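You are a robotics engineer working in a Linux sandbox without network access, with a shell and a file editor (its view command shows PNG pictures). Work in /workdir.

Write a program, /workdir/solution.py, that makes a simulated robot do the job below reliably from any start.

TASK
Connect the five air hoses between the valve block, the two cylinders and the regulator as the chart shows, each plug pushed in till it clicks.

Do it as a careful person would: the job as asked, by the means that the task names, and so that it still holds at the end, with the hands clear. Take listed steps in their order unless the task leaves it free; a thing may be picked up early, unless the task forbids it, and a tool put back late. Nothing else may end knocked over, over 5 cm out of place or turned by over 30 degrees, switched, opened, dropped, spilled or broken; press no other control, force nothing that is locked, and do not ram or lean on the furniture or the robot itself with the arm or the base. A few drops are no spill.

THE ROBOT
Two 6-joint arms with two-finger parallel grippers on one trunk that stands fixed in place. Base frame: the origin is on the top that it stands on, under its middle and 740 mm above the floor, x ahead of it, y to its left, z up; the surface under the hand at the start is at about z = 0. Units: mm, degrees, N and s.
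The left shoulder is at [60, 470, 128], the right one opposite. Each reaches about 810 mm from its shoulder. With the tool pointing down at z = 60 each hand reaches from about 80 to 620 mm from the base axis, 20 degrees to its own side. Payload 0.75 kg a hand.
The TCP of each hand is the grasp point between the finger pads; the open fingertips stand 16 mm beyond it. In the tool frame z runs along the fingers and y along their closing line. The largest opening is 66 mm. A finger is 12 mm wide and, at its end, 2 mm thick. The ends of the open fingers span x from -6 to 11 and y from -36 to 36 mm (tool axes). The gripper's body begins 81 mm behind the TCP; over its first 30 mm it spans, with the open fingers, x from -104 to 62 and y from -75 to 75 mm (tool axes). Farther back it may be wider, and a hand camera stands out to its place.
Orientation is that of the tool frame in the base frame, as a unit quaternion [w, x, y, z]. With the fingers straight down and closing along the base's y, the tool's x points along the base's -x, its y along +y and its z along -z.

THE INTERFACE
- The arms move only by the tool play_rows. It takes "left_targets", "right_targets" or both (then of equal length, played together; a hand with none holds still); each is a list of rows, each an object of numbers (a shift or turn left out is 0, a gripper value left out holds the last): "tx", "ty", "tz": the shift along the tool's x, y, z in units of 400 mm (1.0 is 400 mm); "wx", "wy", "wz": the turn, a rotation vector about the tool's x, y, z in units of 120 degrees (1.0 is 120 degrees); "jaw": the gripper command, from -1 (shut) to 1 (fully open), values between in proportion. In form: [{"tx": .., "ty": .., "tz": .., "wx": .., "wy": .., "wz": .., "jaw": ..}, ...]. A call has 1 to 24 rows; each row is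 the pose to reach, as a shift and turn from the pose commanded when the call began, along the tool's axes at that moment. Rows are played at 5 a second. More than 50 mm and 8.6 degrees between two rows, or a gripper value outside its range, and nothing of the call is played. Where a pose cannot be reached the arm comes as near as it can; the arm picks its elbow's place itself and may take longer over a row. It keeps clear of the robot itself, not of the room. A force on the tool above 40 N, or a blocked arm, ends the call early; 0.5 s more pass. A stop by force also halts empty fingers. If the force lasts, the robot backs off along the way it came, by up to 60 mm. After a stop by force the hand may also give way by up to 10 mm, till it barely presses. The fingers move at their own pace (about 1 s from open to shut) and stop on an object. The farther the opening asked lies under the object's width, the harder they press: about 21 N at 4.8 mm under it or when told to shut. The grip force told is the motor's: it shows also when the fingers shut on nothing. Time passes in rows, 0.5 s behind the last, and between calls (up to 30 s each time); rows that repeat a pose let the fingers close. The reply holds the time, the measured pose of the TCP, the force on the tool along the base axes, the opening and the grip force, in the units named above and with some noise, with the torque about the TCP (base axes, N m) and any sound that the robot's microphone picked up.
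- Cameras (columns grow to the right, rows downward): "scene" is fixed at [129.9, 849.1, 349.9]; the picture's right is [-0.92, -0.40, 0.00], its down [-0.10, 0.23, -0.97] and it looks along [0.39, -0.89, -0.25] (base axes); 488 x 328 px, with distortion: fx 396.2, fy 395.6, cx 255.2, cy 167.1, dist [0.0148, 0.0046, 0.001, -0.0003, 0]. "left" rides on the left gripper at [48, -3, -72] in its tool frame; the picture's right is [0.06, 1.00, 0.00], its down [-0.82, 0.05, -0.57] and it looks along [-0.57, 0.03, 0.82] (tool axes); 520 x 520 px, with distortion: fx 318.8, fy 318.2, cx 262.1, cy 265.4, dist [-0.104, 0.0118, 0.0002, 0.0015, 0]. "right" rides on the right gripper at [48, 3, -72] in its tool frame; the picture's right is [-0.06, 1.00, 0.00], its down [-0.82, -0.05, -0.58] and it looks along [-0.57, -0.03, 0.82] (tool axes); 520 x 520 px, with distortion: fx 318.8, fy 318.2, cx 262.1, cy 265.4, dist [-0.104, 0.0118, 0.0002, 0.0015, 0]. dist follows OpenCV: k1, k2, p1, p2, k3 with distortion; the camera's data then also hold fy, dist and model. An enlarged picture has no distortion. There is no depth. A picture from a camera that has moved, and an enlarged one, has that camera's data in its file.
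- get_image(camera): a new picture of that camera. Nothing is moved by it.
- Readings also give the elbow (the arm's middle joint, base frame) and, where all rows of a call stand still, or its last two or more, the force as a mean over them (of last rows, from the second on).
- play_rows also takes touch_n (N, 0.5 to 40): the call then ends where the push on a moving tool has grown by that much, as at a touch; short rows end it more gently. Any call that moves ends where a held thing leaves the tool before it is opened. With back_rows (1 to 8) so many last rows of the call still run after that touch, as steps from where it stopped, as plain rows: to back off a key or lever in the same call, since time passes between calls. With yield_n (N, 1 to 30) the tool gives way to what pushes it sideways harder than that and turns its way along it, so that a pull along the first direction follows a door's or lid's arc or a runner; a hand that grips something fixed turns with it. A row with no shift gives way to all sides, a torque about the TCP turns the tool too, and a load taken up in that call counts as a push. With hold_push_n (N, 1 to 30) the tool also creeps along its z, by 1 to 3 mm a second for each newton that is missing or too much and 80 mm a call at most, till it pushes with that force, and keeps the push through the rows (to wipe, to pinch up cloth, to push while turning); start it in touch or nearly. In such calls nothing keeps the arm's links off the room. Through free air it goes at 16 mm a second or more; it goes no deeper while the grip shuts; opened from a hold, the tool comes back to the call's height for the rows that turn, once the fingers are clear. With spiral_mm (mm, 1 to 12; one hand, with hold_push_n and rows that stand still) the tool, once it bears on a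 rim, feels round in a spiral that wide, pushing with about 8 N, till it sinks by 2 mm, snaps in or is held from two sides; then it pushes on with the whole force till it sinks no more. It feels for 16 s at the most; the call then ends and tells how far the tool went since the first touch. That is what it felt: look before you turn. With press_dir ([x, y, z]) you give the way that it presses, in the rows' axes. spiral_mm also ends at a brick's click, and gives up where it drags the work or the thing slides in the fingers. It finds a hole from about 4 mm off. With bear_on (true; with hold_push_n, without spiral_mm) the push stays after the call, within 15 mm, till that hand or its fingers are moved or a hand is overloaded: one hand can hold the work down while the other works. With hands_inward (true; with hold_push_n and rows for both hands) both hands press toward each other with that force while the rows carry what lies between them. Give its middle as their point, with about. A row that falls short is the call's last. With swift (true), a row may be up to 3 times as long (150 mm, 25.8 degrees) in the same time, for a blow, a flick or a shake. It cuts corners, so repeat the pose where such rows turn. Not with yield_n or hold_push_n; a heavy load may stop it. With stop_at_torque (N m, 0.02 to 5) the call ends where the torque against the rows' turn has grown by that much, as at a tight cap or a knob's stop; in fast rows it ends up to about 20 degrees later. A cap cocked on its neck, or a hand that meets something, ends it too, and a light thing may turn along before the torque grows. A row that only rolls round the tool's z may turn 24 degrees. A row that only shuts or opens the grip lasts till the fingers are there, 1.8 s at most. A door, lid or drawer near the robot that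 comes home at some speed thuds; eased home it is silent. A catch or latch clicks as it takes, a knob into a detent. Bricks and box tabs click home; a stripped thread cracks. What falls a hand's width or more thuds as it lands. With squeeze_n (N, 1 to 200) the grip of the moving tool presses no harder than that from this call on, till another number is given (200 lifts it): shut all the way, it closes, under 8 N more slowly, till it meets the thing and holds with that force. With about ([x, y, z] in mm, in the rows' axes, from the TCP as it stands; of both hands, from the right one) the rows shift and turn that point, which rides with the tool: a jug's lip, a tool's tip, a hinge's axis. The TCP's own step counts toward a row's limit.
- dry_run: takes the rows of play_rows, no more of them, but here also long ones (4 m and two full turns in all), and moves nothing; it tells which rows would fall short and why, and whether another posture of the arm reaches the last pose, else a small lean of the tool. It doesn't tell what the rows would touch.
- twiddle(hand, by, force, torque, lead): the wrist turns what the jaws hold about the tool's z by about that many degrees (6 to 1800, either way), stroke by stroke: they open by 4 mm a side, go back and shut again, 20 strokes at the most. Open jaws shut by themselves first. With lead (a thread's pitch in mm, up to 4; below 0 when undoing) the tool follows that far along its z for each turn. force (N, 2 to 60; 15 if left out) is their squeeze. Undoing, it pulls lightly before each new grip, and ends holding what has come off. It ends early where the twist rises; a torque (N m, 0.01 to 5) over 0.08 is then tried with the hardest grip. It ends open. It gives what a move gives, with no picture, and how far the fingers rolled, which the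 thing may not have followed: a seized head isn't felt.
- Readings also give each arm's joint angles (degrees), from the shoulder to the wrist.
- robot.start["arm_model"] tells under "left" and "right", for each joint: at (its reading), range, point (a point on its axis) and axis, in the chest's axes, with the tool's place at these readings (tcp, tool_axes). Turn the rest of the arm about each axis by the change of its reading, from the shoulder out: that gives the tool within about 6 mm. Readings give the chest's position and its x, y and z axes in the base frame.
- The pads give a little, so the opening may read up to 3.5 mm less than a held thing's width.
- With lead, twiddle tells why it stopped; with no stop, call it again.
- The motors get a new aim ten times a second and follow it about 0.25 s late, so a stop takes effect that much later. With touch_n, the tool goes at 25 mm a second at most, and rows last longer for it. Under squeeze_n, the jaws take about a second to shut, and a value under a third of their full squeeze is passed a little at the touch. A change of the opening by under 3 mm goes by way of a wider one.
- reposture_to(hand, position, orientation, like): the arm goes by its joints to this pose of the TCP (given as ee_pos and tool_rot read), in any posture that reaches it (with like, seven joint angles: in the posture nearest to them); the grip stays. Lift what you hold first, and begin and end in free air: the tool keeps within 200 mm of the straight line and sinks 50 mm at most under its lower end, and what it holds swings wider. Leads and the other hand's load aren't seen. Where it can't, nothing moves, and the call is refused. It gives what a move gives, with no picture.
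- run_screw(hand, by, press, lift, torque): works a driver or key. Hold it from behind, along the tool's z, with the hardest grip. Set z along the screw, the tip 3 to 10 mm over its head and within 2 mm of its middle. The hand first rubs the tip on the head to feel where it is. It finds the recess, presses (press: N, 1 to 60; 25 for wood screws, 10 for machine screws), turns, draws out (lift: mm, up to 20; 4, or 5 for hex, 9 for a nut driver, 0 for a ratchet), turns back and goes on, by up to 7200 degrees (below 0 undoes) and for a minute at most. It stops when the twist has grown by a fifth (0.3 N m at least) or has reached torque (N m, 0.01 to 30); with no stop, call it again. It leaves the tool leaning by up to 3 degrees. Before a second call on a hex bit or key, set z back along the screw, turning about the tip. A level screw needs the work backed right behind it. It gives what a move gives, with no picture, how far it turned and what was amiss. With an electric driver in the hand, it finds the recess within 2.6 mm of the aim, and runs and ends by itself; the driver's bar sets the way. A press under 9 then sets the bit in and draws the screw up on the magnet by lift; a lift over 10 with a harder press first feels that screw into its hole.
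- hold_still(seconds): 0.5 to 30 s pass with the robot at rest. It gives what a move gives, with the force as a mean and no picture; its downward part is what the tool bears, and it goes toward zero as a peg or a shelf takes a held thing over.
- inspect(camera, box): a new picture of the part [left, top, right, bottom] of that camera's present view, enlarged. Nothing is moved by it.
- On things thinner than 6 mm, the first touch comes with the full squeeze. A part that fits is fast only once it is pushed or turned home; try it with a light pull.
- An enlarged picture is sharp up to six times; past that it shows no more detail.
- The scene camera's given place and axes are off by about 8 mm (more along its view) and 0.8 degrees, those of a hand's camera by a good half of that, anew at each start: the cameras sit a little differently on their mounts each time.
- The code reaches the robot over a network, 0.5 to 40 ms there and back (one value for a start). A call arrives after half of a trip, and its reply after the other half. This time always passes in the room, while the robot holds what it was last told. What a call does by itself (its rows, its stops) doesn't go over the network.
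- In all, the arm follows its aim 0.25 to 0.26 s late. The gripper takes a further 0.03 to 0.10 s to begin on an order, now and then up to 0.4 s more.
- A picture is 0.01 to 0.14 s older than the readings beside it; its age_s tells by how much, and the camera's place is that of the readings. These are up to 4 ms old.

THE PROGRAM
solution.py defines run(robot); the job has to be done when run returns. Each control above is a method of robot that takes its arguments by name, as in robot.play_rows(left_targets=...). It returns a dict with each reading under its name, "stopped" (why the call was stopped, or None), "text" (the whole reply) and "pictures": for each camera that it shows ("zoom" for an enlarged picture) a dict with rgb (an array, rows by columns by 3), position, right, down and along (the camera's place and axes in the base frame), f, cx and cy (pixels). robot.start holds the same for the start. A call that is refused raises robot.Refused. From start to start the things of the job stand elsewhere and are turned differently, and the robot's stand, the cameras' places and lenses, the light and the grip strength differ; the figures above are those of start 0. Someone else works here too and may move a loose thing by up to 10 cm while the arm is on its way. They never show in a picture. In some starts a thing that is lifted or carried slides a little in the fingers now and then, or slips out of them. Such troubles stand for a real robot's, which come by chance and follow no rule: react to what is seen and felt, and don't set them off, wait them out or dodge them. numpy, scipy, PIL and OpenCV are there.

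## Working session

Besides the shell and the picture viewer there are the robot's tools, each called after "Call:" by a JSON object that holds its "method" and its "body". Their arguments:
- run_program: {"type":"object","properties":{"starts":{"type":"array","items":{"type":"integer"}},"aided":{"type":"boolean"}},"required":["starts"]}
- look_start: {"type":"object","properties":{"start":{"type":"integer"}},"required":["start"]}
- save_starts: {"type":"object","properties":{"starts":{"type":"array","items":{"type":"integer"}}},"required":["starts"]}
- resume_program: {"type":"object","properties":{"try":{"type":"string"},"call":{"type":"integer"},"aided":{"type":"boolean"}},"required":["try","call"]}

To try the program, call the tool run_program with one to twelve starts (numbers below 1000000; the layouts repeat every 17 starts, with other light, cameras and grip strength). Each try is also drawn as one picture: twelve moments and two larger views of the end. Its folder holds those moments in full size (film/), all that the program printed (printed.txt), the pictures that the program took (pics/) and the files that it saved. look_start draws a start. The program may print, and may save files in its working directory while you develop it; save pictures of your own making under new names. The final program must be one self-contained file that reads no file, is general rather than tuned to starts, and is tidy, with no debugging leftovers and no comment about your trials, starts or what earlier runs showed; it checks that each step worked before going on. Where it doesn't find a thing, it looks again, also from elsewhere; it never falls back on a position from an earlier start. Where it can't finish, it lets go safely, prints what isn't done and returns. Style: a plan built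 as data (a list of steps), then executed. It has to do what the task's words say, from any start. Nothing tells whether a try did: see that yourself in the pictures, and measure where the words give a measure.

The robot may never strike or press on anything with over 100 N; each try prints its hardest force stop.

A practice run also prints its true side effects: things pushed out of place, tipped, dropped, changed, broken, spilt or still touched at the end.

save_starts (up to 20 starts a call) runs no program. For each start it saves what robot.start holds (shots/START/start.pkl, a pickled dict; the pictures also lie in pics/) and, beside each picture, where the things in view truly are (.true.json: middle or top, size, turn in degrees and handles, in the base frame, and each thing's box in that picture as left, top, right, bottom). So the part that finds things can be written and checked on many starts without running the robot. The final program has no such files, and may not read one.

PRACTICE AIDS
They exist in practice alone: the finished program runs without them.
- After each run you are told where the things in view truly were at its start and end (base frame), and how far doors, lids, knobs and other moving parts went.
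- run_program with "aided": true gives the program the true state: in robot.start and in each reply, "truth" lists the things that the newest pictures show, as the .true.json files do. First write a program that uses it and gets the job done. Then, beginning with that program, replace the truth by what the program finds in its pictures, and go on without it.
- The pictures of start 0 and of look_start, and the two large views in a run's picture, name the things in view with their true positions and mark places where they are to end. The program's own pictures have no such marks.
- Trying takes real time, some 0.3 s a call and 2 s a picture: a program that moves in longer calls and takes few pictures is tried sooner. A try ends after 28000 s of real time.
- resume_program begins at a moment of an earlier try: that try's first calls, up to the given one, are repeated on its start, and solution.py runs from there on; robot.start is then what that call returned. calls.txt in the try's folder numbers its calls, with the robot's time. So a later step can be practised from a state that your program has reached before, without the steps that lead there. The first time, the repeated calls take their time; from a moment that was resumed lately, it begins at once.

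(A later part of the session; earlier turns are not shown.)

```bash
cd /workdir; ls -la . dev | head -70; cat dev/build.sh; wc -l dev/p*.py
```

```text
.:
total 36
drwxr-xr-x   8 agent agent 4096 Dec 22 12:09 .
drwxr-xr-x  22 root  root  4096 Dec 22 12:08 ..
drwxr-xr-x   4 agent agent 4096 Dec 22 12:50 dev
drwxr-xr-x   2 agent agent 4096 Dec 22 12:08 pics
drwxr-xr-x 110 agent agent 4096 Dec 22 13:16 runs
drwxr-xr-x  39 agent agent 4096 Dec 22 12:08 shots
-rw-r--r--   1 agent agent   69 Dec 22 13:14 solution.py
drwxr-xr-x   3 agent agent 4096 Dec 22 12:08 start0
drwxr-xr-x   2 agent agent 4096 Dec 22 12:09 v

dev:
total 868
drwxr-xr-x 4 agent agent   4096 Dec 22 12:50 .
drwxr-xr-x 8 agent agent   4096 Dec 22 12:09 ..
drwxr-xr-x 2 agent agent   4096 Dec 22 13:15 __pycache__
-rw-r--r-- 1 agent agent   1945 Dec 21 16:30 ba1.py
-rw-r--r-- 1 agent agent   2480 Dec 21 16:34 ba2.py
-rw-r--r-- 1 agent agent   2685 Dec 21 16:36 ba3.py
-rw-r--r-- 1 agent agent   2864 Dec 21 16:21 base0.py
-rwxr-xr-x 1 agent agent    191 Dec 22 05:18 build.sh
-rw-r--r-- 1 agent agent  89364 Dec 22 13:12 built.py
-rw-r--r-- 1 agent agent   1375 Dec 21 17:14 cal004.pkl
-rw-r--r-- 1 agent agent   3655 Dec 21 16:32 cam.py
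-rw-r--r-- 1 agent agent   1619 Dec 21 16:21 e1.py
-rw-r--r-- 1 agent agent   1109 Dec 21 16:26 e2.py
-rw-r--r-- 1 agent agent   1306 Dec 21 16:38 e3.py
-rw-r--r-- 1 agent agent   2638 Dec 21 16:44 e4.py
-rw-r--r-- 1 agent agent   3111 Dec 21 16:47 e5.py
-rw-r--r-- 1 agent agent    836 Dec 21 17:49 e6.py
-rw-r--r-- 1 agent agent    757 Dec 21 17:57 e7.py
-rw-r--r-- 1 agent agent   2403 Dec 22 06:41 e8.py
-rw-r--r-- 1 agent agent   1739 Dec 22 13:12 e9.py
-rw-r--r-- 1 agent agent    391 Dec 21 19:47 ed.py
-rw-r--r-- 1 agent agent 244279 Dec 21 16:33 feat.pkl
-rw-r--r-- 1 agent agent   3110 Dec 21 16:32 feat.py
-rw-r--r-- 1 agent agent 244951 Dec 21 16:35 feat2.pkl
-rw-r--r-- 1 agent agent   1468 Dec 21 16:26 kin.py
-rw-r--r-- 1 agent agent   1412 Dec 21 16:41 kin2.py
-rw-r--r-- 1 agent agent    751 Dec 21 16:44 lib.py
-rw-r--r-- 1 agent agent      3 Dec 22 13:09 mode.txt
-rw-r--r-- 1 agent agent    732 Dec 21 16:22 mont.py
drwxr-xr-x 9 agent agent   4096 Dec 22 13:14 old
-rw-r--r-- 1 agent agent   9583 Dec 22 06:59 p1_geom.py
-rw-r--r-- 1 agent agent   9146 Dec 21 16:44 p2_calib.py
-rw-r--r-- 1 agent agent   9395 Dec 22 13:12 p3_arm.py
-rw-r--r-- 1 agent agent  23874 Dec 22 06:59 p4_plugs.py
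-rw-r--r-- 1 agent agent  11886 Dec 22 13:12 p5_plan.py
-rw-r--r-- 1 agent agent  25480 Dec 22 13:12 p6_job.py
-rw-r--r-- 1 agent agent    768 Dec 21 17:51 plot.py
-rw-r--r-- 1 agent agent    463 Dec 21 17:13 prep004.py
-rw-r--r-- 1 agent agent    254 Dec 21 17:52 show.py
-rw-r--r-- 1 agent agent     69 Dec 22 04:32 stub.py
-rw-r--r-- 1 agent agent   2194 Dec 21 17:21 t1.py
-rw-r--r-- 1 agent agent   1071 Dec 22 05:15 t10.py
-rw-r--r-- 1 agent agent   1294 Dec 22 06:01 t11.py
-rw-r--r-- 1 agent agent   1779 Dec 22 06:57 t12.py
-rw-r--r-- 1 agent agent   2151 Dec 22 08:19 t13.py
-rw-r--r-- 1 agent agent    789 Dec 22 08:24 t14.py
-rw-r--r-- 1 agent agent   1661 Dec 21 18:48 t2.py
-rw-r--r-- 1 agent agent   1255 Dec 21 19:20 t3.py
-rw-r--r-- 1 agent agent    505 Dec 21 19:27 t4.py
-rw-r--r-- 1 agent agent   1216 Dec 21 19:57 t5.py
-rw-r--r-- 1 agent agent   1647 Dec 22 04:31 t6.py
-rw-r--r-- 1 agent agent   1369 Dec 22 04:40 t7.py
-rw-r--r-- 1 agent agent    534 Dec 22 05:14 t8.py
-rw-r--r-- 1 agent agent    526 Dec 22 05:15 t9.py
-rw-r--r-- 1 agent agent   1090 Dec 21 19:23 top.py
-rwxr-xr-x 1 agent agent   1663 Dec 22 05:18 tr.sh
#!/bin/bash
cat /workdir/dev/p[1-6]_*.py > ${1:-/workdir/dev/built.py}
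python3 -c "import ast,sys; ast.parse(open('${1:-/workdir/dev/built.py}').read())" && wc -l ${1:-/workdir/dev/built.py}
  236 dev/p1_geom.py
  187 dev/p2_calib.py
  210 dev/p3_arm.py
  421 dev/p4_plugs.py
  234 dev/p5_plan.py
  497 dev/p6_job.py
   12 dev/plot.py
    9 dev/prep004.py
 1806 total
```

```bash
cd /workdir; cat dev/p1_geom.py dev/p2*.py
```

```text
"""Connects the five air hoses of the cylinder test bench as its chart shows."""
from collections import namedtuple
from itertools import combinations

import cv2
import numpy as np
from scipy.spatial.transform import Rotation

# ---------------------------------------------------------------- the things of the job (mm)

# The chart, in the usual order of work; each hose goes to its outer port first.
CHART = {"black": ("P1", "4"), "green": ("P2", "3"), "red": ("F1", "2"), "yellow": ("F2", "1"), "blue": ("OUT", "IN")}
LAST_PORT = "IN"  # its hose has to be laid across two others
# The ports stand in one row on the bench: each one's place along it, leftward from port 3.
PORT_ROW = {"F1": 270.0, "F2": 180.0, "1": 100.0, "2": 50.0, "3": 0.0, "4": -50.0,
            "IN": -100.0, "P1": -215.0, "P2": -315.0, "OUT": -400.0}
PORT_HEIGHT = 45.0
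HOLE_WIDTH = 8.0
HOSE_LENGTH = 486.0  # from one plug's ferrule to the front of the other's sleeve

SIDES = {"left": 1.0, "right": -1.0}
UP = np.array([0.0, 0.0, 1.0])


def colour_of(port):
    return next(colour for colour in CHART if port in CHART[colour])


# ---------------------------------------------------------------- geometry

Pose = namedtuple("Pose", "p R")


def unit(v):
    return v / np.linalg.norm(v, axis=-1, keepdims=True)


def turn(axis, angle):
    """Rotation matrices about the x, y or z axis (0, 1, 2) by angles in radians."""
    angle = np.asarray(angle, float)
    i, j = (axis + 1) % 3, (axis + 2) % 3
    R = np.zeros(angle.shape + (3, 3))
    R[..., axis, axis] = 1.0
    R[..., i, i] = R[..., j, j] = np.cos(angle)
    R[..., j, i] = np.sin(angle)
    R[..., i, j] = -R[..., j, i]
    return R


def from_rotvec(v):
    return cv2.Rodrigues(np.asarray(v, float))[0]


def to_rotvec(R):
    return Rotation.from_matrix(R).as_rotvec()


def tool_axes(yaw, pitch, roll=0.0):
    """Fingers down, leaning ahead by pitch, rolled about the heading, which is yaw (degrees)."""
    yaw, pitch, roll = np.radians([yaw, pitch, roll])
    return turn(2, yaw) @ turn(0, roll) @ turn(1, np.pi - pitch)


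def heading(yaw):
    return np.array([np.cos(np.radians(yaw)), np.sin(np.radians(yaw)), 0.0])


def yaw_of(v):
    return float(np.degrees(np.arctan2(v[1], v[0])))


def wrap(degrees):
    return (degrees + 180.0) % 360.0 - 180.0


def blend(a, b, share):
    return Pose(a.p + (b.p - a.p) * share, a.R @ from_rotvec(to_rotvec(a.R.T @ b.R) * share))


def robust_fit(residuals, x, step, rounds, priors=0, first_scale=30.0):
    """Gauss-Newton with outliers fading out; the first `priors` residuals always count fully."""
    x = np.array(x, float)
    for i in range(rounds):
        r = residuals(x)
        J = np.array([residuals(x + d) - r for d in np.eye(len(x)) * step]).T / step
        weight = 1.0 / (1.0 + (r / max(2.5, first_scale * 0.5 ** i)) ** 2)
        weight[:priors] = 1.0
        x -= np.linalg.solve(J.T @ (J * weight[:, None]), J.T @ (weight * r))
    return x


class Chain:
    """The ideal arm: a turning shoulder, two links in a plane and a ball wrist."""

    def __init__(self, start, side):
        model = start["arm_model"][side]
        points = np.array(model["point"])
        self.shoulder = points[1] + np.array(start["chest position"])
        self.upper = np.linalg.norm(points[3] - points[1])
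        self.fore = np.linalg.norm(points[5] - points[3])
        self.hand = np.linalg.norm(np.array(model["tcp"]) - points[5])

    def forward(self, q):
        upper = turn(2, q[..., 0]) @ turn(1, q[..., 1])
        fore = upper @ turn(1, q[..., 2])
        R = fore @ turn(2, q[..., 3]) @ turn(1, q[..., 4]) @ turn(2, q[..., 5])
        reach = upper[..., 2] * self.upper + fore[..., 2] * self.fore + R[..., 2] * self.hand
        return Pose(self.shoulder + reach, R)

    def inverse(self, pose):
        """Joint angles for a pose; out of reach, those of the arm stretched toward it."""
        wrist = pose.p - pose.R[:, 2] * self.hand - self.shoulder
        span, a, b = np.linalg.norm(wrist), self.upper, self.fore
        swing = np.arctan2(wrist[1], wrist[0])
        elbow = np.arccos(np.clip((span ** 2 - a * a - b * b) / (2 * a * b), -1, 1))
        lean = np.arccos(wrist[2] / span) - np.arctan2(b * np.sin(elbow), a + b * np.cos(elbow))
        W = (turn(2, swing) @ turn(1, lean + elbow)).T @ pose.R
        return np.array([swing, lean, elbow, np.arctan2(W[1, 2], W[0, 2]),
                         np.arccos(np.clip(W[2, 2], -1, 1)), np.arctan2(W[2, 1], -W[2, 0])])

    def jacobian(self, q):
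        swung = turn(2, q[0])
        upper = swung @ turn(1, q[1])
        fore = upper @ turn(1, q[2])
        rolled = fore @ turn(2, q[3])
        hand = rolled @ turn(1, q[4])
        elbow = upper[:, 2] * self.upper
        wrist = elbow + fore[:, 2] * self.fore
        axes = np.array([UP, swung[:, 1], swung[:, 1], fore[:, 2], rolled[:, 1], hand[:, 2]])
        points = np.array([0 * UP, 0 * UP, elbow, wrist, wrist, wrist])
        return np.vstack([np.cross(axes, wrist + hand[:, 2] * self.hand - points).T, axes.T])


def given_camera_pose(picture):
    u, _, vt = np.linalg.svd(np.array([picture[k] for k in ("right", "down", "along")], float).T)
    return Pose(np.array(picture["position"], float), u @ vt)


def read_pose(reply, side):
    w, x, y, z = reply[side + "_tool_rot"]
    return Pose(np.array(reply[side + "_ee_pos"], float), Rotation.from_quat([x, y, z, w]).as_matrix())


class Kinematics:
    """Maps the motors' angles to where the tool and its camera truly are.

    `error` holds the joints' zero errors, the shift and tilt of the arm's foot, and the shift
    and tilt of the camera on its mount (mm and degrees); SPREAD is how large they may be.
    """
    SPREAD = np.array([0.8, 0.8, 0.8, 3.0, 3.0, 3.0] + [6.0, 4.0, 3.0] + [0.4] * 3 + [5.0] * 3 + [0.5] * 3)

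    def __init__(self, start, side):
        self.chain = Chain(start, side)
        tool, camera = read_pose(start, side), given_camera_pose(start["pictures"][side])
        self.mount = Pose(tool.R.T @ (camera.p - tool.p), tool.R.T @ camera.R)
        self.error = np.zeros(18)

    def tool(self, q, error=None):
        error = self.error if error is None else error
        p, R = self.chain.forward(q + np.radians(error[:6]))
        tilt, foot = from_rotvec(np.radians(error[9:12])), self.chain.shoulder
        return Pose((p - foot) @ tilt.T + foot + error[6:9], tilt @ R)

    def joints(self, pose):
        tilt, foot = from_rotvec(np.radians(self.error[9:12])), self.chain.shoulder
        ideal = Pose((pose.p - foot - self.error[6:9]) @ tilt + foot, tilt.T @ pose.R)
        return self.chain.inverse(ideal) - np.radians(self.error[:6])

    def camera_on_tool(self, error=None):
        error = self.error if error is None else error
        return Pose(self.mount.p + error[12:15], from_rotvec(np.radians(error[15:])) @ self.mount.R)

    def camera(self, q, error=None):
        tool, mount = self.tool(q, error), self.camera_on_tool(error)
        return Pose(tool.p + tool.R @ mount.p, tool.R @ mount.R)

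    def joints_of_picture(self, picture):
        camera = given_camera_pose(picture)
        R = camera.R @ self.mount.R.T
        return self.chain.inverse(Pose(camera.p - R @ self.mount.p, R))


class View:
    """A hand camera's picture, placed in the room by the arm's present calibration."""

    def __init__(self, picture, kinematics):
        self.rgb = picture["rgb"]
        self.kinematics = kinematics
        self.q = kinematics.joints_of_picture(picture)
        self.focal = np.array([picture["f"], picture.get("fy", picture["f"])], float)
        self.centre = np.array([picture["cx"], picture["cy"]], float)
        self.dist = np.array(picture.get("dist", np.zeros(5)), float)
        self.place()

    def place(self):
        self.pose = self.kinematics.camera(self.q)
        self.tool = self.kinematics.tool(self.q)

    def distorted(self, n):
        k1, k2, p1, p2, k3 = self.dist
        x, y = n[..., 0], n[..., 1]
        r2 = np.minimum(x * x + y * y, 2.5)
        radial = 1 + r2 * (k1 + r2 * (k2 + r2 * k3))
        return np.stack([x * radial + 2 * p1 * x * y + p2 * (r2 + 2 * x * x),
                         y * radial + p1 * (r2 + 2 * y * y) + 2 * p2 * x * y], -1)

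    def slopes(self, pixels):
        """The undistorted x/z and y/z of the pixels' rays, in the camera's own axes."""
        seen = (np.asarray(pixels, float) - self.centre) / self.focal
        n = seen.copy()
        for _ in range(12):
            n += seen - self.distorted(n)
        return n

    def rays(self, pixels):
        n = self.slopes(pixels)
        return np.concatenate([n, np.ones(n.shape[:-1] + (1,))], -1) @ self.pose.R.T

    def on_level(self, pixels, z):
        rays = self.rays(pixels)
        return self.pose.p + rays * ((z - self.pose.p[2]) / np.minimum(rays[..., 2:], -1e-3))

    def depth(self, points):
        return (points - self.pose.p) @ self.pose.R[:, 2]

    def project(self, points):
        X = (points - self.pose.p) @ self.pose.R
        return self.distorted(X[..., :2] / np.maximum(X[..., 2:], 1.0)) * self.focal + self.centre


def sample(image, pixels):
    """The image's values at sub-pixel places; not-a-number outside it."""
    flat = pixels.reshape(-1, 2).astype(np.float32)
    padded = np.concatenate([flat, np.zeros((1024 - len(flat) % 1024, 2), np.float32)]).reshape(-1, 1024, 2)
    values = cv2.remap(image, padded, None, cv2.INTER_LINEAR, borderValue=[np.nan] * 3)
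    return values.reshape(padded.size // 2, -1)[:len(flat)].reshape(pixels.shape[:-1] + image.shape[2:])


# ---------------------------------------------------------------- ports and calibration

Hole = namedtuple("Hole", "pixel width")


def find_holes(rgb):
    """The ports' holes: dark ellipses inside a ring of brass."""
    image = rgb.astype(np.float32)
    red, green, blue = image.transpose(2, 0, 1)
    brass = ((red + green) / 2 - blue > 0.33 * (image.mean(2) + 15)) & (green > 0.55 * red) & (green < 1.1 * red)
    holes = []
    for level in (30, 40, 50, 65, 85, 110):
        count, labels, stats, centres = cv2.connectedComponentsWithStats((red < level).astype(np.uint8), connectivity=4)
        for i in range(1, count):
            x, y, w, h, area = stats[i]
            pad = int(max(3, 0.6 * max(w, h)))
            if not 8 <= area <= 20000 or area < 0.55 * w * h or max(w, h) > 3 * min(w, h):
                continue
            if min(x, y) < pad or x + w + pad > red.shape[1] or y + h + pad > red.shape[0]:
                continue
            if any(np.linalg.norm(centres[i] - hole.pixel) < hole.width for hole in holes):
                continue
            box = np.s_[y - pad:y + h + pad, x - pad:x + w + pad]
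            hole = measure_hole(labels[box] == i, red[box], brass[box])
            if hole:
                holes.append(Hole(hole.pixel + [x - pad, y - pad], hole.width))
    return holes


def measure_hole(blob, red, brass):
    grid = np.dstack(np.indices(blob.shape)[::-1]).astype(float)
    offset = grid - grid[blob].mean(0)
    spread = np.cov(grid[blob].T) + np.eye(2) / 12
    radius = np.sqrt(np.einsum("...i,ij,...j", offset, np.linalg.inv(spread), offset)) / 2
    core, ring = radius < 0.6, (radius > 1.45) & (radius < 1.9)
    if ring.sum() < 5 or not core.any() or brass[ring].mean() < 0.85 or brass[core].mean() > 0.5:
        return None
    dark, light = np.median(red[core]), np.median(red[ring])
    if (blob != (radius < 1)).sum() > 0.12 * blob.sum() + 3 or light < 1.5 * dark:
        return None
    weight = (np.clip((light - red) / (light - dark) * 2 - 0.5, 0, 1) * (radius < 1.5)).ravel()
    points = grid.reshape(-1, 2)
    spread = np.cov(points.T, aweights=weight, bias=True)
    return Hole(weight @ points / weight.sum(), 4 * np.sqrt(np.linalg.eigvalsh(spread)[1]))


def port_places(bench):
    x, y, yaw = bench
    return np.array([x, y, PORT_HEIGHT]) + np.outer(list(PORT_ROW.values()), heading(yaw + 90))


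FINGER_CORNERS = np.array([[8.2, 33.3, 16.1], [8.2, -33.3, 16.1]])  # of the open fingertips, tool frame


def find_finger_corners(views):
    """Rays (slopes) to the open fingertips' near corners; the fingers stay dark in every view."""
    light = np.percentile([view.rgb.max(2) for view in views], 75, axis=0).astype(np.float32)
    view = views[0]
    mount = view.kinematics.mount
    corners = []
    for corner in FINGER_CORNERS:
        X = (corner - mount.p) @ mount.R
        u, v = (view.distorted(X[:2] / X[2]) * view.focal + view.centre).astype(int)
        left, top = max(u - 75, 0), v - 70
        patch = cv2.resize(light[top:v + 70, left:u + 75], None, fx=4, fy=4, interpolation=cv2.INTER_CUBIC)
        dark = (patch < np.percentile(patch, [2, 70]).mean()).astype(np.uint8)
        _, labels, stats, _ = cv2.connectedComponentsWithStats(dark)
        finger = np.argwhere(labels == 1 + stats[1:, cv2.CC_STAT_AREA].argmax())[:, ::-1]
        tip = finger[(finger @ [0.7 * np.sign(corner[1]), 1.0]).argmin()]
        corners.append(view.slopes((tip + 0.5) / 4 - 0.5 + [left, top]))
    return np.array(corners)


class Calibration:
    """Fits the bench's place and both arms' errors to all sightings of holes and fingertips."""

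    def __init__(self, kinematics):
        self.kinematics = kinematics
        self.bench = None
        self.sightings = {side: [] for side in kinematics}  # (joint angles, slopes, port number)
        self.fingers = {}

    def port(self, name):
        return port_places(self.bench)[list(PORT_ROW).index(name)]

    def misses(self, side, bench, error):
        """How far (mm) each sighting's ray passes from its port."""
        q, slopes, ports = (np.array(column) for column in zip(*self.sightings[side]))
        camera = self.kinematics[side].camera(q, error)
        X = np.einsum("ni,nij->nj", port_places(bench)[ports] - camera.p, camera.R)
        return X[:, :2] - slopes * X[:, 2:]

    def fit(self, rounds=3, first_scale=5.0):
        sides = [side for side in self.kinematics if self.sightings[side]]

        def residuals(x):
            errors = x[3:].reshape(-1, 18)
            parts = [(x[:3] - self.bench) / 100, (errors / Kinematics.SPREAD).ravel()]
            for side, error in zip(sides, errors):
                parts.append(self.misses(side, x[:3], error).ravel() / 0.15)
                mount = self.kinematics[side].camera_on_tool(error)
                X = (FINGER_CORNERS - mount.p) @ mount.R
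                parts.append((X[:, :2] - self.fingers[side] * X[:, 2:]).ravel() / 0.3)
            return np.concatenate(parts)

        x = np.concatenate([self.bench] + [self.kinematics[side].error for side in sides])
        x = robust_fit(residuals, x, 1e-3, rounds, len(x), first_scale)
        self.bench = x[:3]
        for side, error in zip(sides, x[3:].reshape(-1, 18)):
            self.kinematics[side].error = error

    def match(self, side, view, holes, tolerance):
        """Adds the holes of a view that lie within `tolerance` of a port; returns their names."""
        view.place()
        places, found = port_places(self.bench), []
        for hole in holes:
            apart = places - hole_place(view, hole)
            along = apart @ unit(view.rays(hole.pixel))
            miss = np.sqrt(np.maximum(np.sum(apart ** 2, 1) - along ** 2, 0))
            miss[np.abs(along) > tolerance + 0.15 * view.depth(places)] = np.inf
            if miss.min() < tolerance:
                self.sightings[side].append((view.q, view.slopes(hole.pixel), miss.argmin()))
                found.append(list(PORT_ROW)[miss.argmin()])
        return found

    def begin(self, views):
        """Finds the bench in each hand's first views; returns the share of holes that it explains."""
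        for side, own in views.items():
            self.fingers[side] = find_finger_corners(own)
        holes = {side: [find_holes(view.rgb) for view in own] for side, own in views.items()}
        benches = [self.begin_side(side, views[side], holes[side]) for side in views]
        if any(bench is None for bench in benches):
            return 0.0
        self.bench = np.mean(benches, axis=0)
        self.fit(8, 200.0)
        shares = []
        for side in views:
            good = np.linalg.norm(self.misses(side, self.bench, None), axis=1) < 1.0
            shares.append(good.sum() / sum(map(len, holes[side])))
        return min(shares)

    def begin_side(self, side, views, holes):
        """Tries each way in which one hand's holes could be the row of ports and keeps the best."""
        self.kinematics[side].error = np.zeros(18)
        for view in views:
            view.place()
        points = np.array([hole_place(view, hole) for view, seen in zip(views, holes) for hole in seen])
        if len(points) < 12:
            return None
        row = np.array(list(PORT_ROW.values()))
        slope = np.median([(a[0] - b[0]) / (a[1] - b[1]) for a in points for b in points if a[1] > b[1] + 80] or [0])
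        shifts = np.arange(points[:, 1].min() - row.max(), points[:, 1].max() - row.min(), 2.0)
        apart = np.abs(points[:, 1, None, None] - shifts[:, None] - row).min(2)
        votes = np.exp(-(apart / 12) ** 2).sum(0)
        trials = []
        for _ in range(3):
            y = shifts[votes.argmax()]
            votes[np.abs(shifts - y) < 25] = -1
            trial = Calibration({side: self.kinematics[side]})
            trial.fingers = self.fingers
            trial.kinematics[side].error = np.zeros(18)
            trial.bench = np.array([np.median(points[:, 0] - slope * (points[:, 1] - y)), y, -np.degrees(slope)])
            trials.append((trial.settle(side, views, holes), trial.bench, trial.sightings[side],
                           trial.kinematics[side].error))
        _, bench, sightings, self.kinematics[side].error = max(trials, key=lambda trial: trial[0])
        self.sightings[side] = sightings
        return bench

    def settle(self, side, views, holes):
        """Matches and fits in turn; returns how many holes then agree."""
        for tolerance in (40.0, 12.0, 3.0):
            self.sightings[side] = []
            for view, seen in zip(views, holes):
                self.match(side, view, seen, tolerance)
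            if len(self.sightings[side]) < 6:
                return 0
            self.fit(7, 8 * tolerance)
        return int(np.sum(np.linalg.norm(self.misses(side, self.bench, None), axis=1) < 0.6))


def hole_place(view, hole):
    """Where a hole is, judged by its size in the picture."""
    half = unit(np.array([1.0, 0.0])) * hole.width / 2
    width = np.linalg.norm(view.slopes(hole.pixel + half) - view.slopes(hole.pixel - half))
    return view.pose.p + view.rays(hole.pixel) * HOLE_WIDTH / width
```

```bash
cd /workdir; cat dev/p3_arm.py dev/p5_plan.py
```

```text
# ---------------------------------------------------------------- moving an arm

FULL_OPENING = 66.0
TRAVEL_HEIGHT = 95.0


class Setback(Exception):
    """A step did not work out; it may be tried again."""


def backed(pose, distance):
    """The pose drawn back along the fingers."""
    return Pose(pose.p - pose.R[:, 2] * distance, pose.R)


def shifted(pose, shift):
    return Pose(pose.p + shift, pose.R)


def raised(pose):
    return backed(pose, max(TRAVEL_HEIGHT - pose.p[2], 0.0) / -pose.R[2, 2])


def steps_between(a, b, millimetres, degrees):
    angle = np.degrees(np.linalg.norm(to_rotvec(a.R.T @ b.R)))
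    return int(np.ceil(max(np.linalg.norm(b.p - a.p) / millimetres, angle / degrees, 0.1) - 0.01))


class Arm:
    """One arm, moved in true (calibrated) coordinates.

    `q` holds the joints' measured angles, `goal` where they should be and `aim` what they were told;
    `bias` is what their aims need against the load that the hand now bears.
    """
    # How far friction lets each joint trail its aim, while its angle grows and while it shrinks.
    TRAIL = np.radians([[0.15, 0.42, 0.25, 0.2, 0.2, 0.15], [0.15, 0.85, 0.22, 0.15, 0.15, 0.15]])
    MOST_BIAS = np.radians([2.2, 1.0, 1.0, 2.0, 1.5, 2.5])
    STIFFNESS = np.array([190.0, 300.0, 300.0, 60.0, 100.0, 40.0])  # N m per radian, as pushes reckon with it

    def __init__(self, robot, side):
        self.robot, self.side, self.sign = robot, side, SIDES[side]
        self.kinematics = Kinematics(robot.start, side)
        self.chain = self.kinematics.chain
        self.jaw, self.heard, self.held, self.eye = 1.0, "", None, None
        self.parked = self.astray = False
        self.take(robot.start)
        self.aim, self.goal, self.bias = self.q, self.q, np.zeros(6)

    def take(self, reply):
        self.q = self.chain.inverse(read_pose(reply, self.side))
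        self.width = float(reply[self.side + "_grip_width"])
        self.time, self.readings = float(reply["time_s"]), reply[self.side + "_joint angles"]
        self.heard += str(reply.get("heard") or "")

    @property
    def pose(self):
        return self.kinematics.tool(self.q)

    @property
    def target(self):
        return self.kinematics.tool(self.goal)

    def juts_out(self, q):
        """Whether the elbow stands far behind the arm's foot or outside of it, where a wall may be."""
        return q[1] < 0 and (q[1] < np.radians(-14) or self.sign * np.sin(q[0]) * np.sin(q[1]) * self.chain.upper > 22)

    def upright(self, pose):
        """The pose, moved away from the arm's foot till the elbow does not jut out."""
        q = self.kinematics.joints(pose)
        return self.upright(shifted(pose, 3 * heading(np.degrees(q[0])))) if self.juts_out(q) else pose

    def strain(self, pose):
        """How awkward a pose is; infinite if the arm is not to take it."""
        q = self.kinematics.joints(pose)
        _, lean, elbow, fore, wrist, hand = np.degrees(q)
        if self.juts_out(q) or not (lean < 78 and 28 < elbow < 150 and 17 < wrist < 122
                                    and max(abs(fore), abs(hand)) < 160 and abs(pose.p[1]) < 540):
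            return np.inf
        excess = np.array([-lean / 10, (55 - elbow) / 12, (33 - wrist) / 10, (abs(hand) - 110) / 30])
        return np.sum(np.maximum(excess, 0) ** 2)

    def order(self, control, **arguments):
        """Calls one of the robot's controls that moves this arm."""
        try:
            reply = getattr(self.robot, control)(**arguments)
        except self.robot.Refused as refusal:
            self.goal = self.aim
            raise Setback(str(refusal)) from refusal
        self.take(reply)
        self.astray |= bool(reply["stopped"]) or "out of reach" in reply["text"]
        if reply["stopped"]:
            self.aim, self.goal, self.bias = self.q, self.q, np.zeros(6)
            raise Setback(reply["stopped"])

    def send(self, aims):
        """Plays joint aims as rows."""
        self.parked, way = False, [self.chain.forward(self.aim)]
        for pose in map(self.chain.forward, aims):
            count = steps_between(way[-1], pose, 45.0, 8.0)
            way += [blend(way[-1], pose, (i + 1) / count) for i in range(count)]
        for first in range(0, len(way) - 1, 24):
            here, rows = way[first], []
            for p, R in way[first + 1:first + 25]:
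                values = np.r_[here.R.T @ (p - here.p) / 400, np.degrees(to_rotvec(here.R.T @ R)) / 120, self.jaw]
                rows.append(dict(zip(("tx", "ty", "tz", "wx", "wy", "wz", "jaw"), map(float, values))))
            self.order("play_rows", **{self.side + "_targets": rows})
            self.aim = self.chain.inverse(way[first + len(rows)])

    def reset_aim(self):
        """Tells the goal in absolute terms: rows go by the robot's own aim, which strays where one falls short."""
        p, R = self.chain.forward(self.goal)
        self.order("reposture_to", hand=self.side, position=p.tolist(), like=[float(angle) for angle in self.readings],
                   orientation=np.roll(Rotation.from_matrix(R).as_quat(), 1).tolist())
        self.aim, self.astray = self.goal, False

    def way_through(self, poses, step):
        """Joint angles along straight lines through the poses."""
        here, way = self.target, []
        for pose in poses:
            count = steps_between(here, pose, step, 6.0)
            way += [self.kinematics.joints(self.upright(blend(here, pose, (i + 1) / count))) for i in range(count)]
            here = pose
        for q in way:
            q[1:3] += max(np.radians(20) - q[2], 0) * np.array([-0.5, 1])  # never quite stretched
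        return way

    def aim_for(self, q, before):
        share = np.clip((q - before) / np.radians(0.06), -1, 1)
        return q + self.bias + share * np.where(share > 0, *self.TRAIL)

    def move(self, *poses, step=30.0, rest=0):
        way = self.way_through(poses, step)
        aims = [self.aim_for(q, before) for q, before in zip(way, [self.q] + way)]
        self.goal = way[-1]
        self.send(aims + aims[-1:] * rest)

    def travel(self, pose):
        """Goes to a pose by a way that keeps above the hoses, and comes to rest there."""
        near = np.linalg.norm(pose.p - self.target.p) < 25
        self.bias = np.zeros(6)
        self.move(*([pose] if near else [raised(self.target), raised(pose), pose]), rest=1)
        if self.astray or steps_between(self.pose, self.target, 22.0, 3.0) > 1:
            self.reset_aim()
        if steps_between(self.pose, self.target, 32.0, 5.0) > 1:
            self.relax()
            raise Setback(f"the {self.side} arm did not get where it was sent")

    def creep(self, pose, step, tolerance, free=0 * UP):
        """Goes to a pose step by step, making up for what the joints lag; tells how far off it ends.

        Along the direction `free` it may be held back.
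        """
        way = self.way_through([pose], step)
        for i, q in enumerate(way + way[-1:] * 4):
            self.goal = q
            self.send([self.aim_for(q, self.q)] * 2)
            off = self.target.p - self.pose.p
            allowed = free * (off @ free)
            lag = q - self.q - np.linalg.solve(self.chain.jacobian(q), np.r_[allowed, 0, 0, 0])
            self.bias = np.clip(self.bias + 0.55 * lag, -self.MOST_BIAS, self.MOST_BIAS)
            miss = np.linalg.norm(off - allowed)
            if i >= len(way) - 1 and miss < tolerance or i > 1 and miss > 11:
                break
        return miss

    def drag(self, pose):
        """Goes to a pose, or above it, in short steps: the hand rises over a hose that holds it back."""
        start, done, rise, lag = self.target, 0, 0.0, 0.0
        count = steps_between(start, pose, 16.0, 12.0)
        while done < count:
            if lag > 4.0 and self.target.p[2] < 70.0:
                rise += 15.0
            elif lag > 12.0:
                self.move(shifted(self.pose, -rise * UP), step=10)
                raise Setback("the hose is caught on something")
            else:
                done += 1
            self.move(shifted(blend(start, pose, done / count), rise * UP), step=10)
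            lag = (self.target.p - self.pose.p) @ unit(pose.p - start.p + 1e-9)

    def push(self, pose, point, force):
        """Aims beyond a pose by as much as makes the soft joints put a force on a point at the tool."""
        wrench = np.r_[force, np.cross(point - self.pose.p, force)] / 1000
        self.goal = self.kinematics.joints(pose)
        self.send([self.aim_for(self.goal, self.q) + self.chain.jacobian(self.q).T @ wrench / self.STIFFNESS] * 3)

    def relax(self):
        self.goal, self.bias = self.q, np.zeros(6)
        self.send([self.q] * 2)

    def grip(self, opening, rows=1):
        self.jaw = float(np.clip(2 * opening / FULL_OPENING - 1, -1, 1))
        self.send([self.aim] * rows)

    def park(self):
        if not self.parked:
            self.travel(Pose(np.array([300.0, self.sign * 400.0, 220.0]), tool_axes(0, 0)))
            self.parked = True

    def look(self, box=None):
        if box is None:
            picture = self.robot.get_image(camera=self.side)["pictures"][self.side]
        else:
            picture = self.robot.inspect(camera=self.side, box=list(box))["pictures"]["zoom"]
        return View(picture, self.kinematics)

    def see(self):
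        return Sight(self.look(), self.eye)


# ---------------------------------------------------------------- choosing poses

# Boxes round the bench's devices, its chart and its side wall: (behind the ports' faces, leftward from port 3, up).
BODIES = np.array([[(20, -128, 0), (84, 128, 82)], [(30, -128, 0), (74, 128, 128)],
                   [(20, 165, 0), (72, 330, 82)], [(20, -330, 0), (72, -160, 82)],
                   [(20, -425, 0), (66, -375, 158)], [(8, -422, 75), (66, -378, 125)],
                   [(125, -700, 0), (400, 700, 420)], [(-700, -800, 0), (400, -605, 900)]], float)
PORT_BOX = np.array([[(0, -12, 33), (20, 12, 57)]])
SEATED_PLUG = np.array([[(-27, -8.5, 36.5), (0, 8.5, 53.5)], [(-42, -5, 40), (0, 5, 50)]])

# How far a stem is in its port when home, the least that it may then seem, and the least at which its latch holds.
HOME_DEPTH, SNUG_DEPTH, LATCHED_DEPTH = 13.3, 12.0, 10.2
OPENING = {"sleeve": 26.0, "ferrule": 22.0, "hose": 18.0}
ON_SLEEVE = -2.0  # where the fingers take a plug, from its sleeve's middle
TIP_HEIGHT = 2.0  # of the lowest fingertip over the table
HOVER = 70.0

# Points on the hand, in the tool's frame: where it pinches, the fingers opened for a plug, the body.
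PINCH = np.array([2.5, 0.0, 12.0])


def finger_span(z):
    """The least and the greatest x, and the greatest y, of the fingers at the tool's z."""
    return (np.interp(z, [-58, 0, 16], [-31, -6.5, -2]), np.interp(z, [-58, 0, 16], [32, 12.5, 8]),
            np.interp(z, [-48, -32, -16, 16], [42, 38, 31, 15]))


FINGERS = np.array([(x, y, z) for z in np.linspace(16, -72, 12) for x in np.linspace(*finger_span(z)[:2], 4)
                    for y in np.linspace(-1, 1, 6) * finger_span(z)[2]])
BODY = np.array([(x, y, z) for x in np.linspace(-104, 62, 8) for y in np.linspace(-75, 75, 7) for z in (-81, -111)])

Hold = namedtuple("Hold", "kind p axis behind")  # a place to take, so far behind the sleeve's middle
Grasp = namedtuple("Grasp", "arm hold pose")


class Bench:
    """The bench's place, as the calibration has it, and which of its ports are connected."""

    def __init__(self, calibration):
        self.calibration = calibration
        self.connected = set()

    @property
    def inward(self):
        return heading(self.calibration.bench[2])

    def port(self, name):
        return self.calibration.port(name)

    def seated(self, colour, port, depth=HOME_DEPTH):
        return Plug(colour, self.port(port) + self.inward * (depth - PLUG_TIP), self.inward)

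    def open_ports(self, colour):
        return sorted(set(CHART[colour]) - self.connected, key=PORT_ROW.get)

    def local(self, points):
        x, y, yaw = self.calibration.bench
        return (points - [x, y, 0.0]) @ turn(2, np.radians(yaw))

    def place(self, local):
        x, y, yaw = self.calibration.bench
        return np.asarray(local, float) @ turn(2, np.radians(yaw)).T + [x, y, 0.0]

    def gap(self, points, boxes=None):
        """How far each point is from the nearest of some boxes, or else device, port or connected plug."""
        if boxes is None:
            boxes = np.concatenate([BODIES] + [PORT_BOX + [0, y, 0] for y in PORT_ROW.values()]
                                   + [SEATED_PLUG + [0, PORT_ROW[port], 0] for port in self.connected])
        local = self.local(points)[..., None, :]
        outside = np.maximum(np.maximum(boxes[:, 0] - local, local - boxes[:, 1]), 0)
        return np.sqrt(np.sum(outside ** 2, axis=-1).min(-1))

    def clears(self, pose, margin):
        body = pose.p + BODY @ pose.R.T
        return (min(self.gap(body).min(), body[:, 2].min() - 20) > max(margin, 6)
                and self.gap(pose.p + FINGERS @ pose.R.T).min() > margin)

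    def spares_hoses(self, pose):
        """Whether the fingers need bend no connected hose sharply where it leaves its plug."""
        stub = [42.0, 0, 0] + direction(np.array([-22.0, 0.0, 22.0]), 0.0)[:, None] * np.arange(6.0, 46, 6)[:, None]
        for port in self.connected:
            x, y, z = np.moveaxis((self.place([0, PORT_ROW[port], PORT_HEIGHT] - stub) - pose.p) @ pose.R, -1, 0)
            least, most, half = finger_span(z)
            if ((z < 16) & (least < x) & (x < most) & (np.abs(y) < half)).any(1).all():
                return False
        return True

    def may_lie(self, points):
        return ((self.gap(points) > 3) & (self.local(points)[..., 0] < 50)
                & (points[..., 0] > 110) & (np.abs(points[..., 1]) < 640))

    def in_sight(self, points, camera):
        way = points[:, None] + unit(camera - points)[:, None] * np.arange(10.0, 130, 10)[:, None]
        return self.gap(way, BODIES).min(-1) > 0

    def has_room_for(self, plug):
        """Whether a plug is outside the devices, with its hose leading out in front of them."""
        return self.gap(plug.p + 18 * plug.axis, BODIES) > 0 and self.local(plug.p - 45 * plug.axis)[0] < -12


def cheapest(options, allowed=lambda choice: True):
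    """The least costly allowed one of (cost, choice) pairs; (infinity, None) if there is none."""
    possible = sorted((option for option in options if option[0] < np.inf), key=lambda option: option[0])
    return next((option for option in possible if allowed(option[1])), (np.inf, None))


def off_table(pose, height):
    """The pose, raised if need be till the lowest fingertip is at a height."""
    return shifted(pose, UP * max(height - pose.p[2] - (FINGERS @ pose.R[2]).min(), 0))


def grasp_pose(point, axis, pitch, roll, sink):
    """The fingertips on both sides of a point of a plug or hose, `sink` lower where the table allows."""
    R = tool_axes(yaw_of(axis), pitch, roll)
    return off_table(Pose(point - R @ PINCH - sink * UP, R), TIP_HEIGHT)


def plan_grasp(arm, bench, hold):
    """The cost and the pose of the best way to take hold of a plug or hose."""
    axis = -hold.axis if hold.kind != "sleeve" and abs(yaw_of(hold.axis)) > 100 else hold.axis
    tilt, options = angles_of(axis)[1], []
    for pitch in range(10, 56, 5):
        for roll in (0, 6, -6, 12, -12):
            pose = grasp_pose(hold.p, axis, pitch, roll, 4.0 * (hold.kind == "hose"))
            if hold.kind != "sleeve" or 17 < pitch - tilt < 43:
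                options.append((arm.strain(pose) + 0.3 * arm.strain(arm.upright(backed(pose, HOVER)))
                                + (roll / 7) ** 2 + ((pitch - 30 - 0.7 * tilt) / 8) ** 2, pose))
    return cheapest(options, lambda pose: bench.clears(pose, 2.5) and bench.spares_hoses(pose))


def holds_along(plug, hose):
    """The places where a plug and its traced hose may be taken, from the sleeve back."""
    holds = []
    if plug is not None:
        holds += [Hold("sleeve", plug.p + ON_SLEEVE * plug.axis, plug.axis, 0.0),
                  Hold("ferrule", plug.p - 21.5 * plug.axis, plug.axis, 21.5)]
    return holds + [Hold("hose", hose[i], unit(hose[i - 2] - hose[i + 2]), i * TRACE_STEP - FERRULE_END)
                    for i in range(2, min(len(hose) - 2, 24), 2)]


def crowding(clutter, hold):
    """What the things cost that are beside a hold, and a little of that for those above it."""
    width, z = OPENING[hold.kind] + 7, hold.p[2]
    return (25 * clutter.share(hold.p, hold.axis, 18, width, [max(z - 5, HOSE_RADIUS), z + 1, z + 7])
            + 9 * clutter.share(hold.p - 12 * hold.axis, hold.axis, 30, width, z + np.arange(13, 50, 6)))


def overlaid(sights, plug):
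    """How much of a sleeve's length other hoses hide in most of the sights."""
    shares = []
    for sight in sights:
        near = unit(np.cross(plug.axis, np.cross(sight.view.pose.p - plug.p, plug.axis)))
        pixels = sight.view.project(plug.p + SLEEVE_RADIUS * near + np.outer(np.linspace(-11, 11, 12), plug.axis))
        shares.append(np.mean(sight.hides(plug.colour, pixels)))
    return np.median(shares)


def lies_under(clutter, plug):
    """Whether a hose passes over a plug's front, so that lifting the plug would scoop it up."""
    return clutter.share(plug.p + 12 * plug.axis, plug.axis, 50, 24, plug.p[2] + np.arange(4, 50, 5)) > 0.04


def threaded(sights, colour, hose, others, goal):
    """How far behind its sleeve a hose passes under another that the way to a goal would wind it round; else 0."""
    points = np.linspace(hose[:-1], hose[1:], 4, endpoint=False, axis=1).reshape(-1, 3)[:72]
    for other in others if len(hose) > 3 else ():
        hidden = [(sample(sight.hoses[other], pixels) > 0.6) & sight.hides(colour, pixels)
                  for sight in sights for pixels in [sight.view.project(points)]]
        firsts = [under.argmax() / 4 for under in hidden if under.any()]
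        i = int(np.clip(np.median(firsts), 1, len(hose) - 2)) if len(firsts) > 1 else 0
        if i and (hose[i - 1] - hose[i + 1])[:2] @ (goal - hose[i])[:2] < 0:
            return i * TRACE_STEP - FERRULE_END
    return 0.0


def in_tool(tool, plug):
    return plug._replace(p=(plug.p - tool.p) @ tool.R, axis=plug.axis @ tool.R)


def in_room(tool, held):
    return held._replace(p=tool.p + tool.R @ held.p, axis=tool.R @ held.axis)


def holding(held, plug, roll):
    """The tool's pose that puts a held plug at the place of `plug`, whose axis is level."""
    side = unit(np.array([0.0, 1.0, 0.0]) - held.axis * held.axis[1]) * -np.sign(held.axis[0])
    frame = np.array([held.axis, side, np.cross(held.axis, side)])
    R = turn(2, np.radians(yaw_of(plug.axis))) @ turn(0, np.radians(roll)) @ frame
    return Pose(plug.p - R @ held.p, R)


def plan_holding(arm, bench, held, plug, most_roll):
    """The cost and the roll of the best way to hold a plug at a place."""
    rolls = -arm.sign * np.arange(0, most_roll + 1, 6)
    return cheapest([(arm.strain(holding(held, plug, roll)) + (roll / 14) ** 2, roll) for roll in rolls],
                    lambda roll: bench.clears(holding(held, plug, roll), 1.0))


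def plan_insertion(arm, bench, held, port):
    return plan_holding(arm, bench, held, bench.seated(held.colour, port), 30)


def plan_view(arm, bench, spot, distance, yaw):
    """The cost and the pose of a steep view of a spot, best from the given heading."""
    options = []
    for turned in range(-60, 61, 20):
        for pitch in (-12, 0, 10, 20, 30, 40):
            for roll in (-24, -12, 0, 12, 24):
                R = tool_axes(turned, pitch, -arm.sign * roll)
                pose = Pose(spot - R @ [-0.1 * distance, 0.0, distance], R)
                if pose.p[0] > 170 and bench.local(pose.p)[0] < -20:
                    options.append((arm.strain(pose) + (pitch / 15) ** 2 + (roll / 12) ** 2
                                    + (wrap(turned - yaw) / 30) ** 2, pose))
    return cheapest(options, lambda pose: bench.clears(pose, 20))


def plan_clear_place(arm, bench, hold, port, clutter, least):
    """A free place for the held part of a hose, such that its plug faces the bench in the open."""
    yaw = yaw_of(hold.axis)
    axis = heading(yaw - np.clip(wrap(yaw - yaw_of(bench.inward)), -50, 50) * 0.8)
    ahead, heights = min(hold.behind, 60.0), np.arange(HOSE_RADIUS, 50, 7)
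    best, options = bench.port(port) - 110 * bench.inward, []
    for distance in np.arange(least, 140.0, 22.0):
        for way in direction(np.arange(0.0, 360.0, 22.5), 0.0):
            after = np.r_[hold.p[:2], hold.p[2] if hold.p[2] < LYING_HEIGHT else LYING_HEIGHT] + distance * way + 2 * UP
            plug = after + ahead * axis
            if bench.local(plug)[0] < -65 and after[0] > 200:
                options.append((10 * clutter.share(plug, axis, 50, 50, heights) + distance / 200
                                + 3 * clutter.share((hold.p + after) / 2, way, distance, 20, heights[:3])
                                + np.linalg.norm(plug - best) / 250 + 0.4 * way @ hold.axis,
                                arm.held._replace(p=after, axis=axis)))
    return cheapest(options, lambda place: plan_holding(arm, bench, arm.held, place, 12)[0] < np.inf)[1]
```

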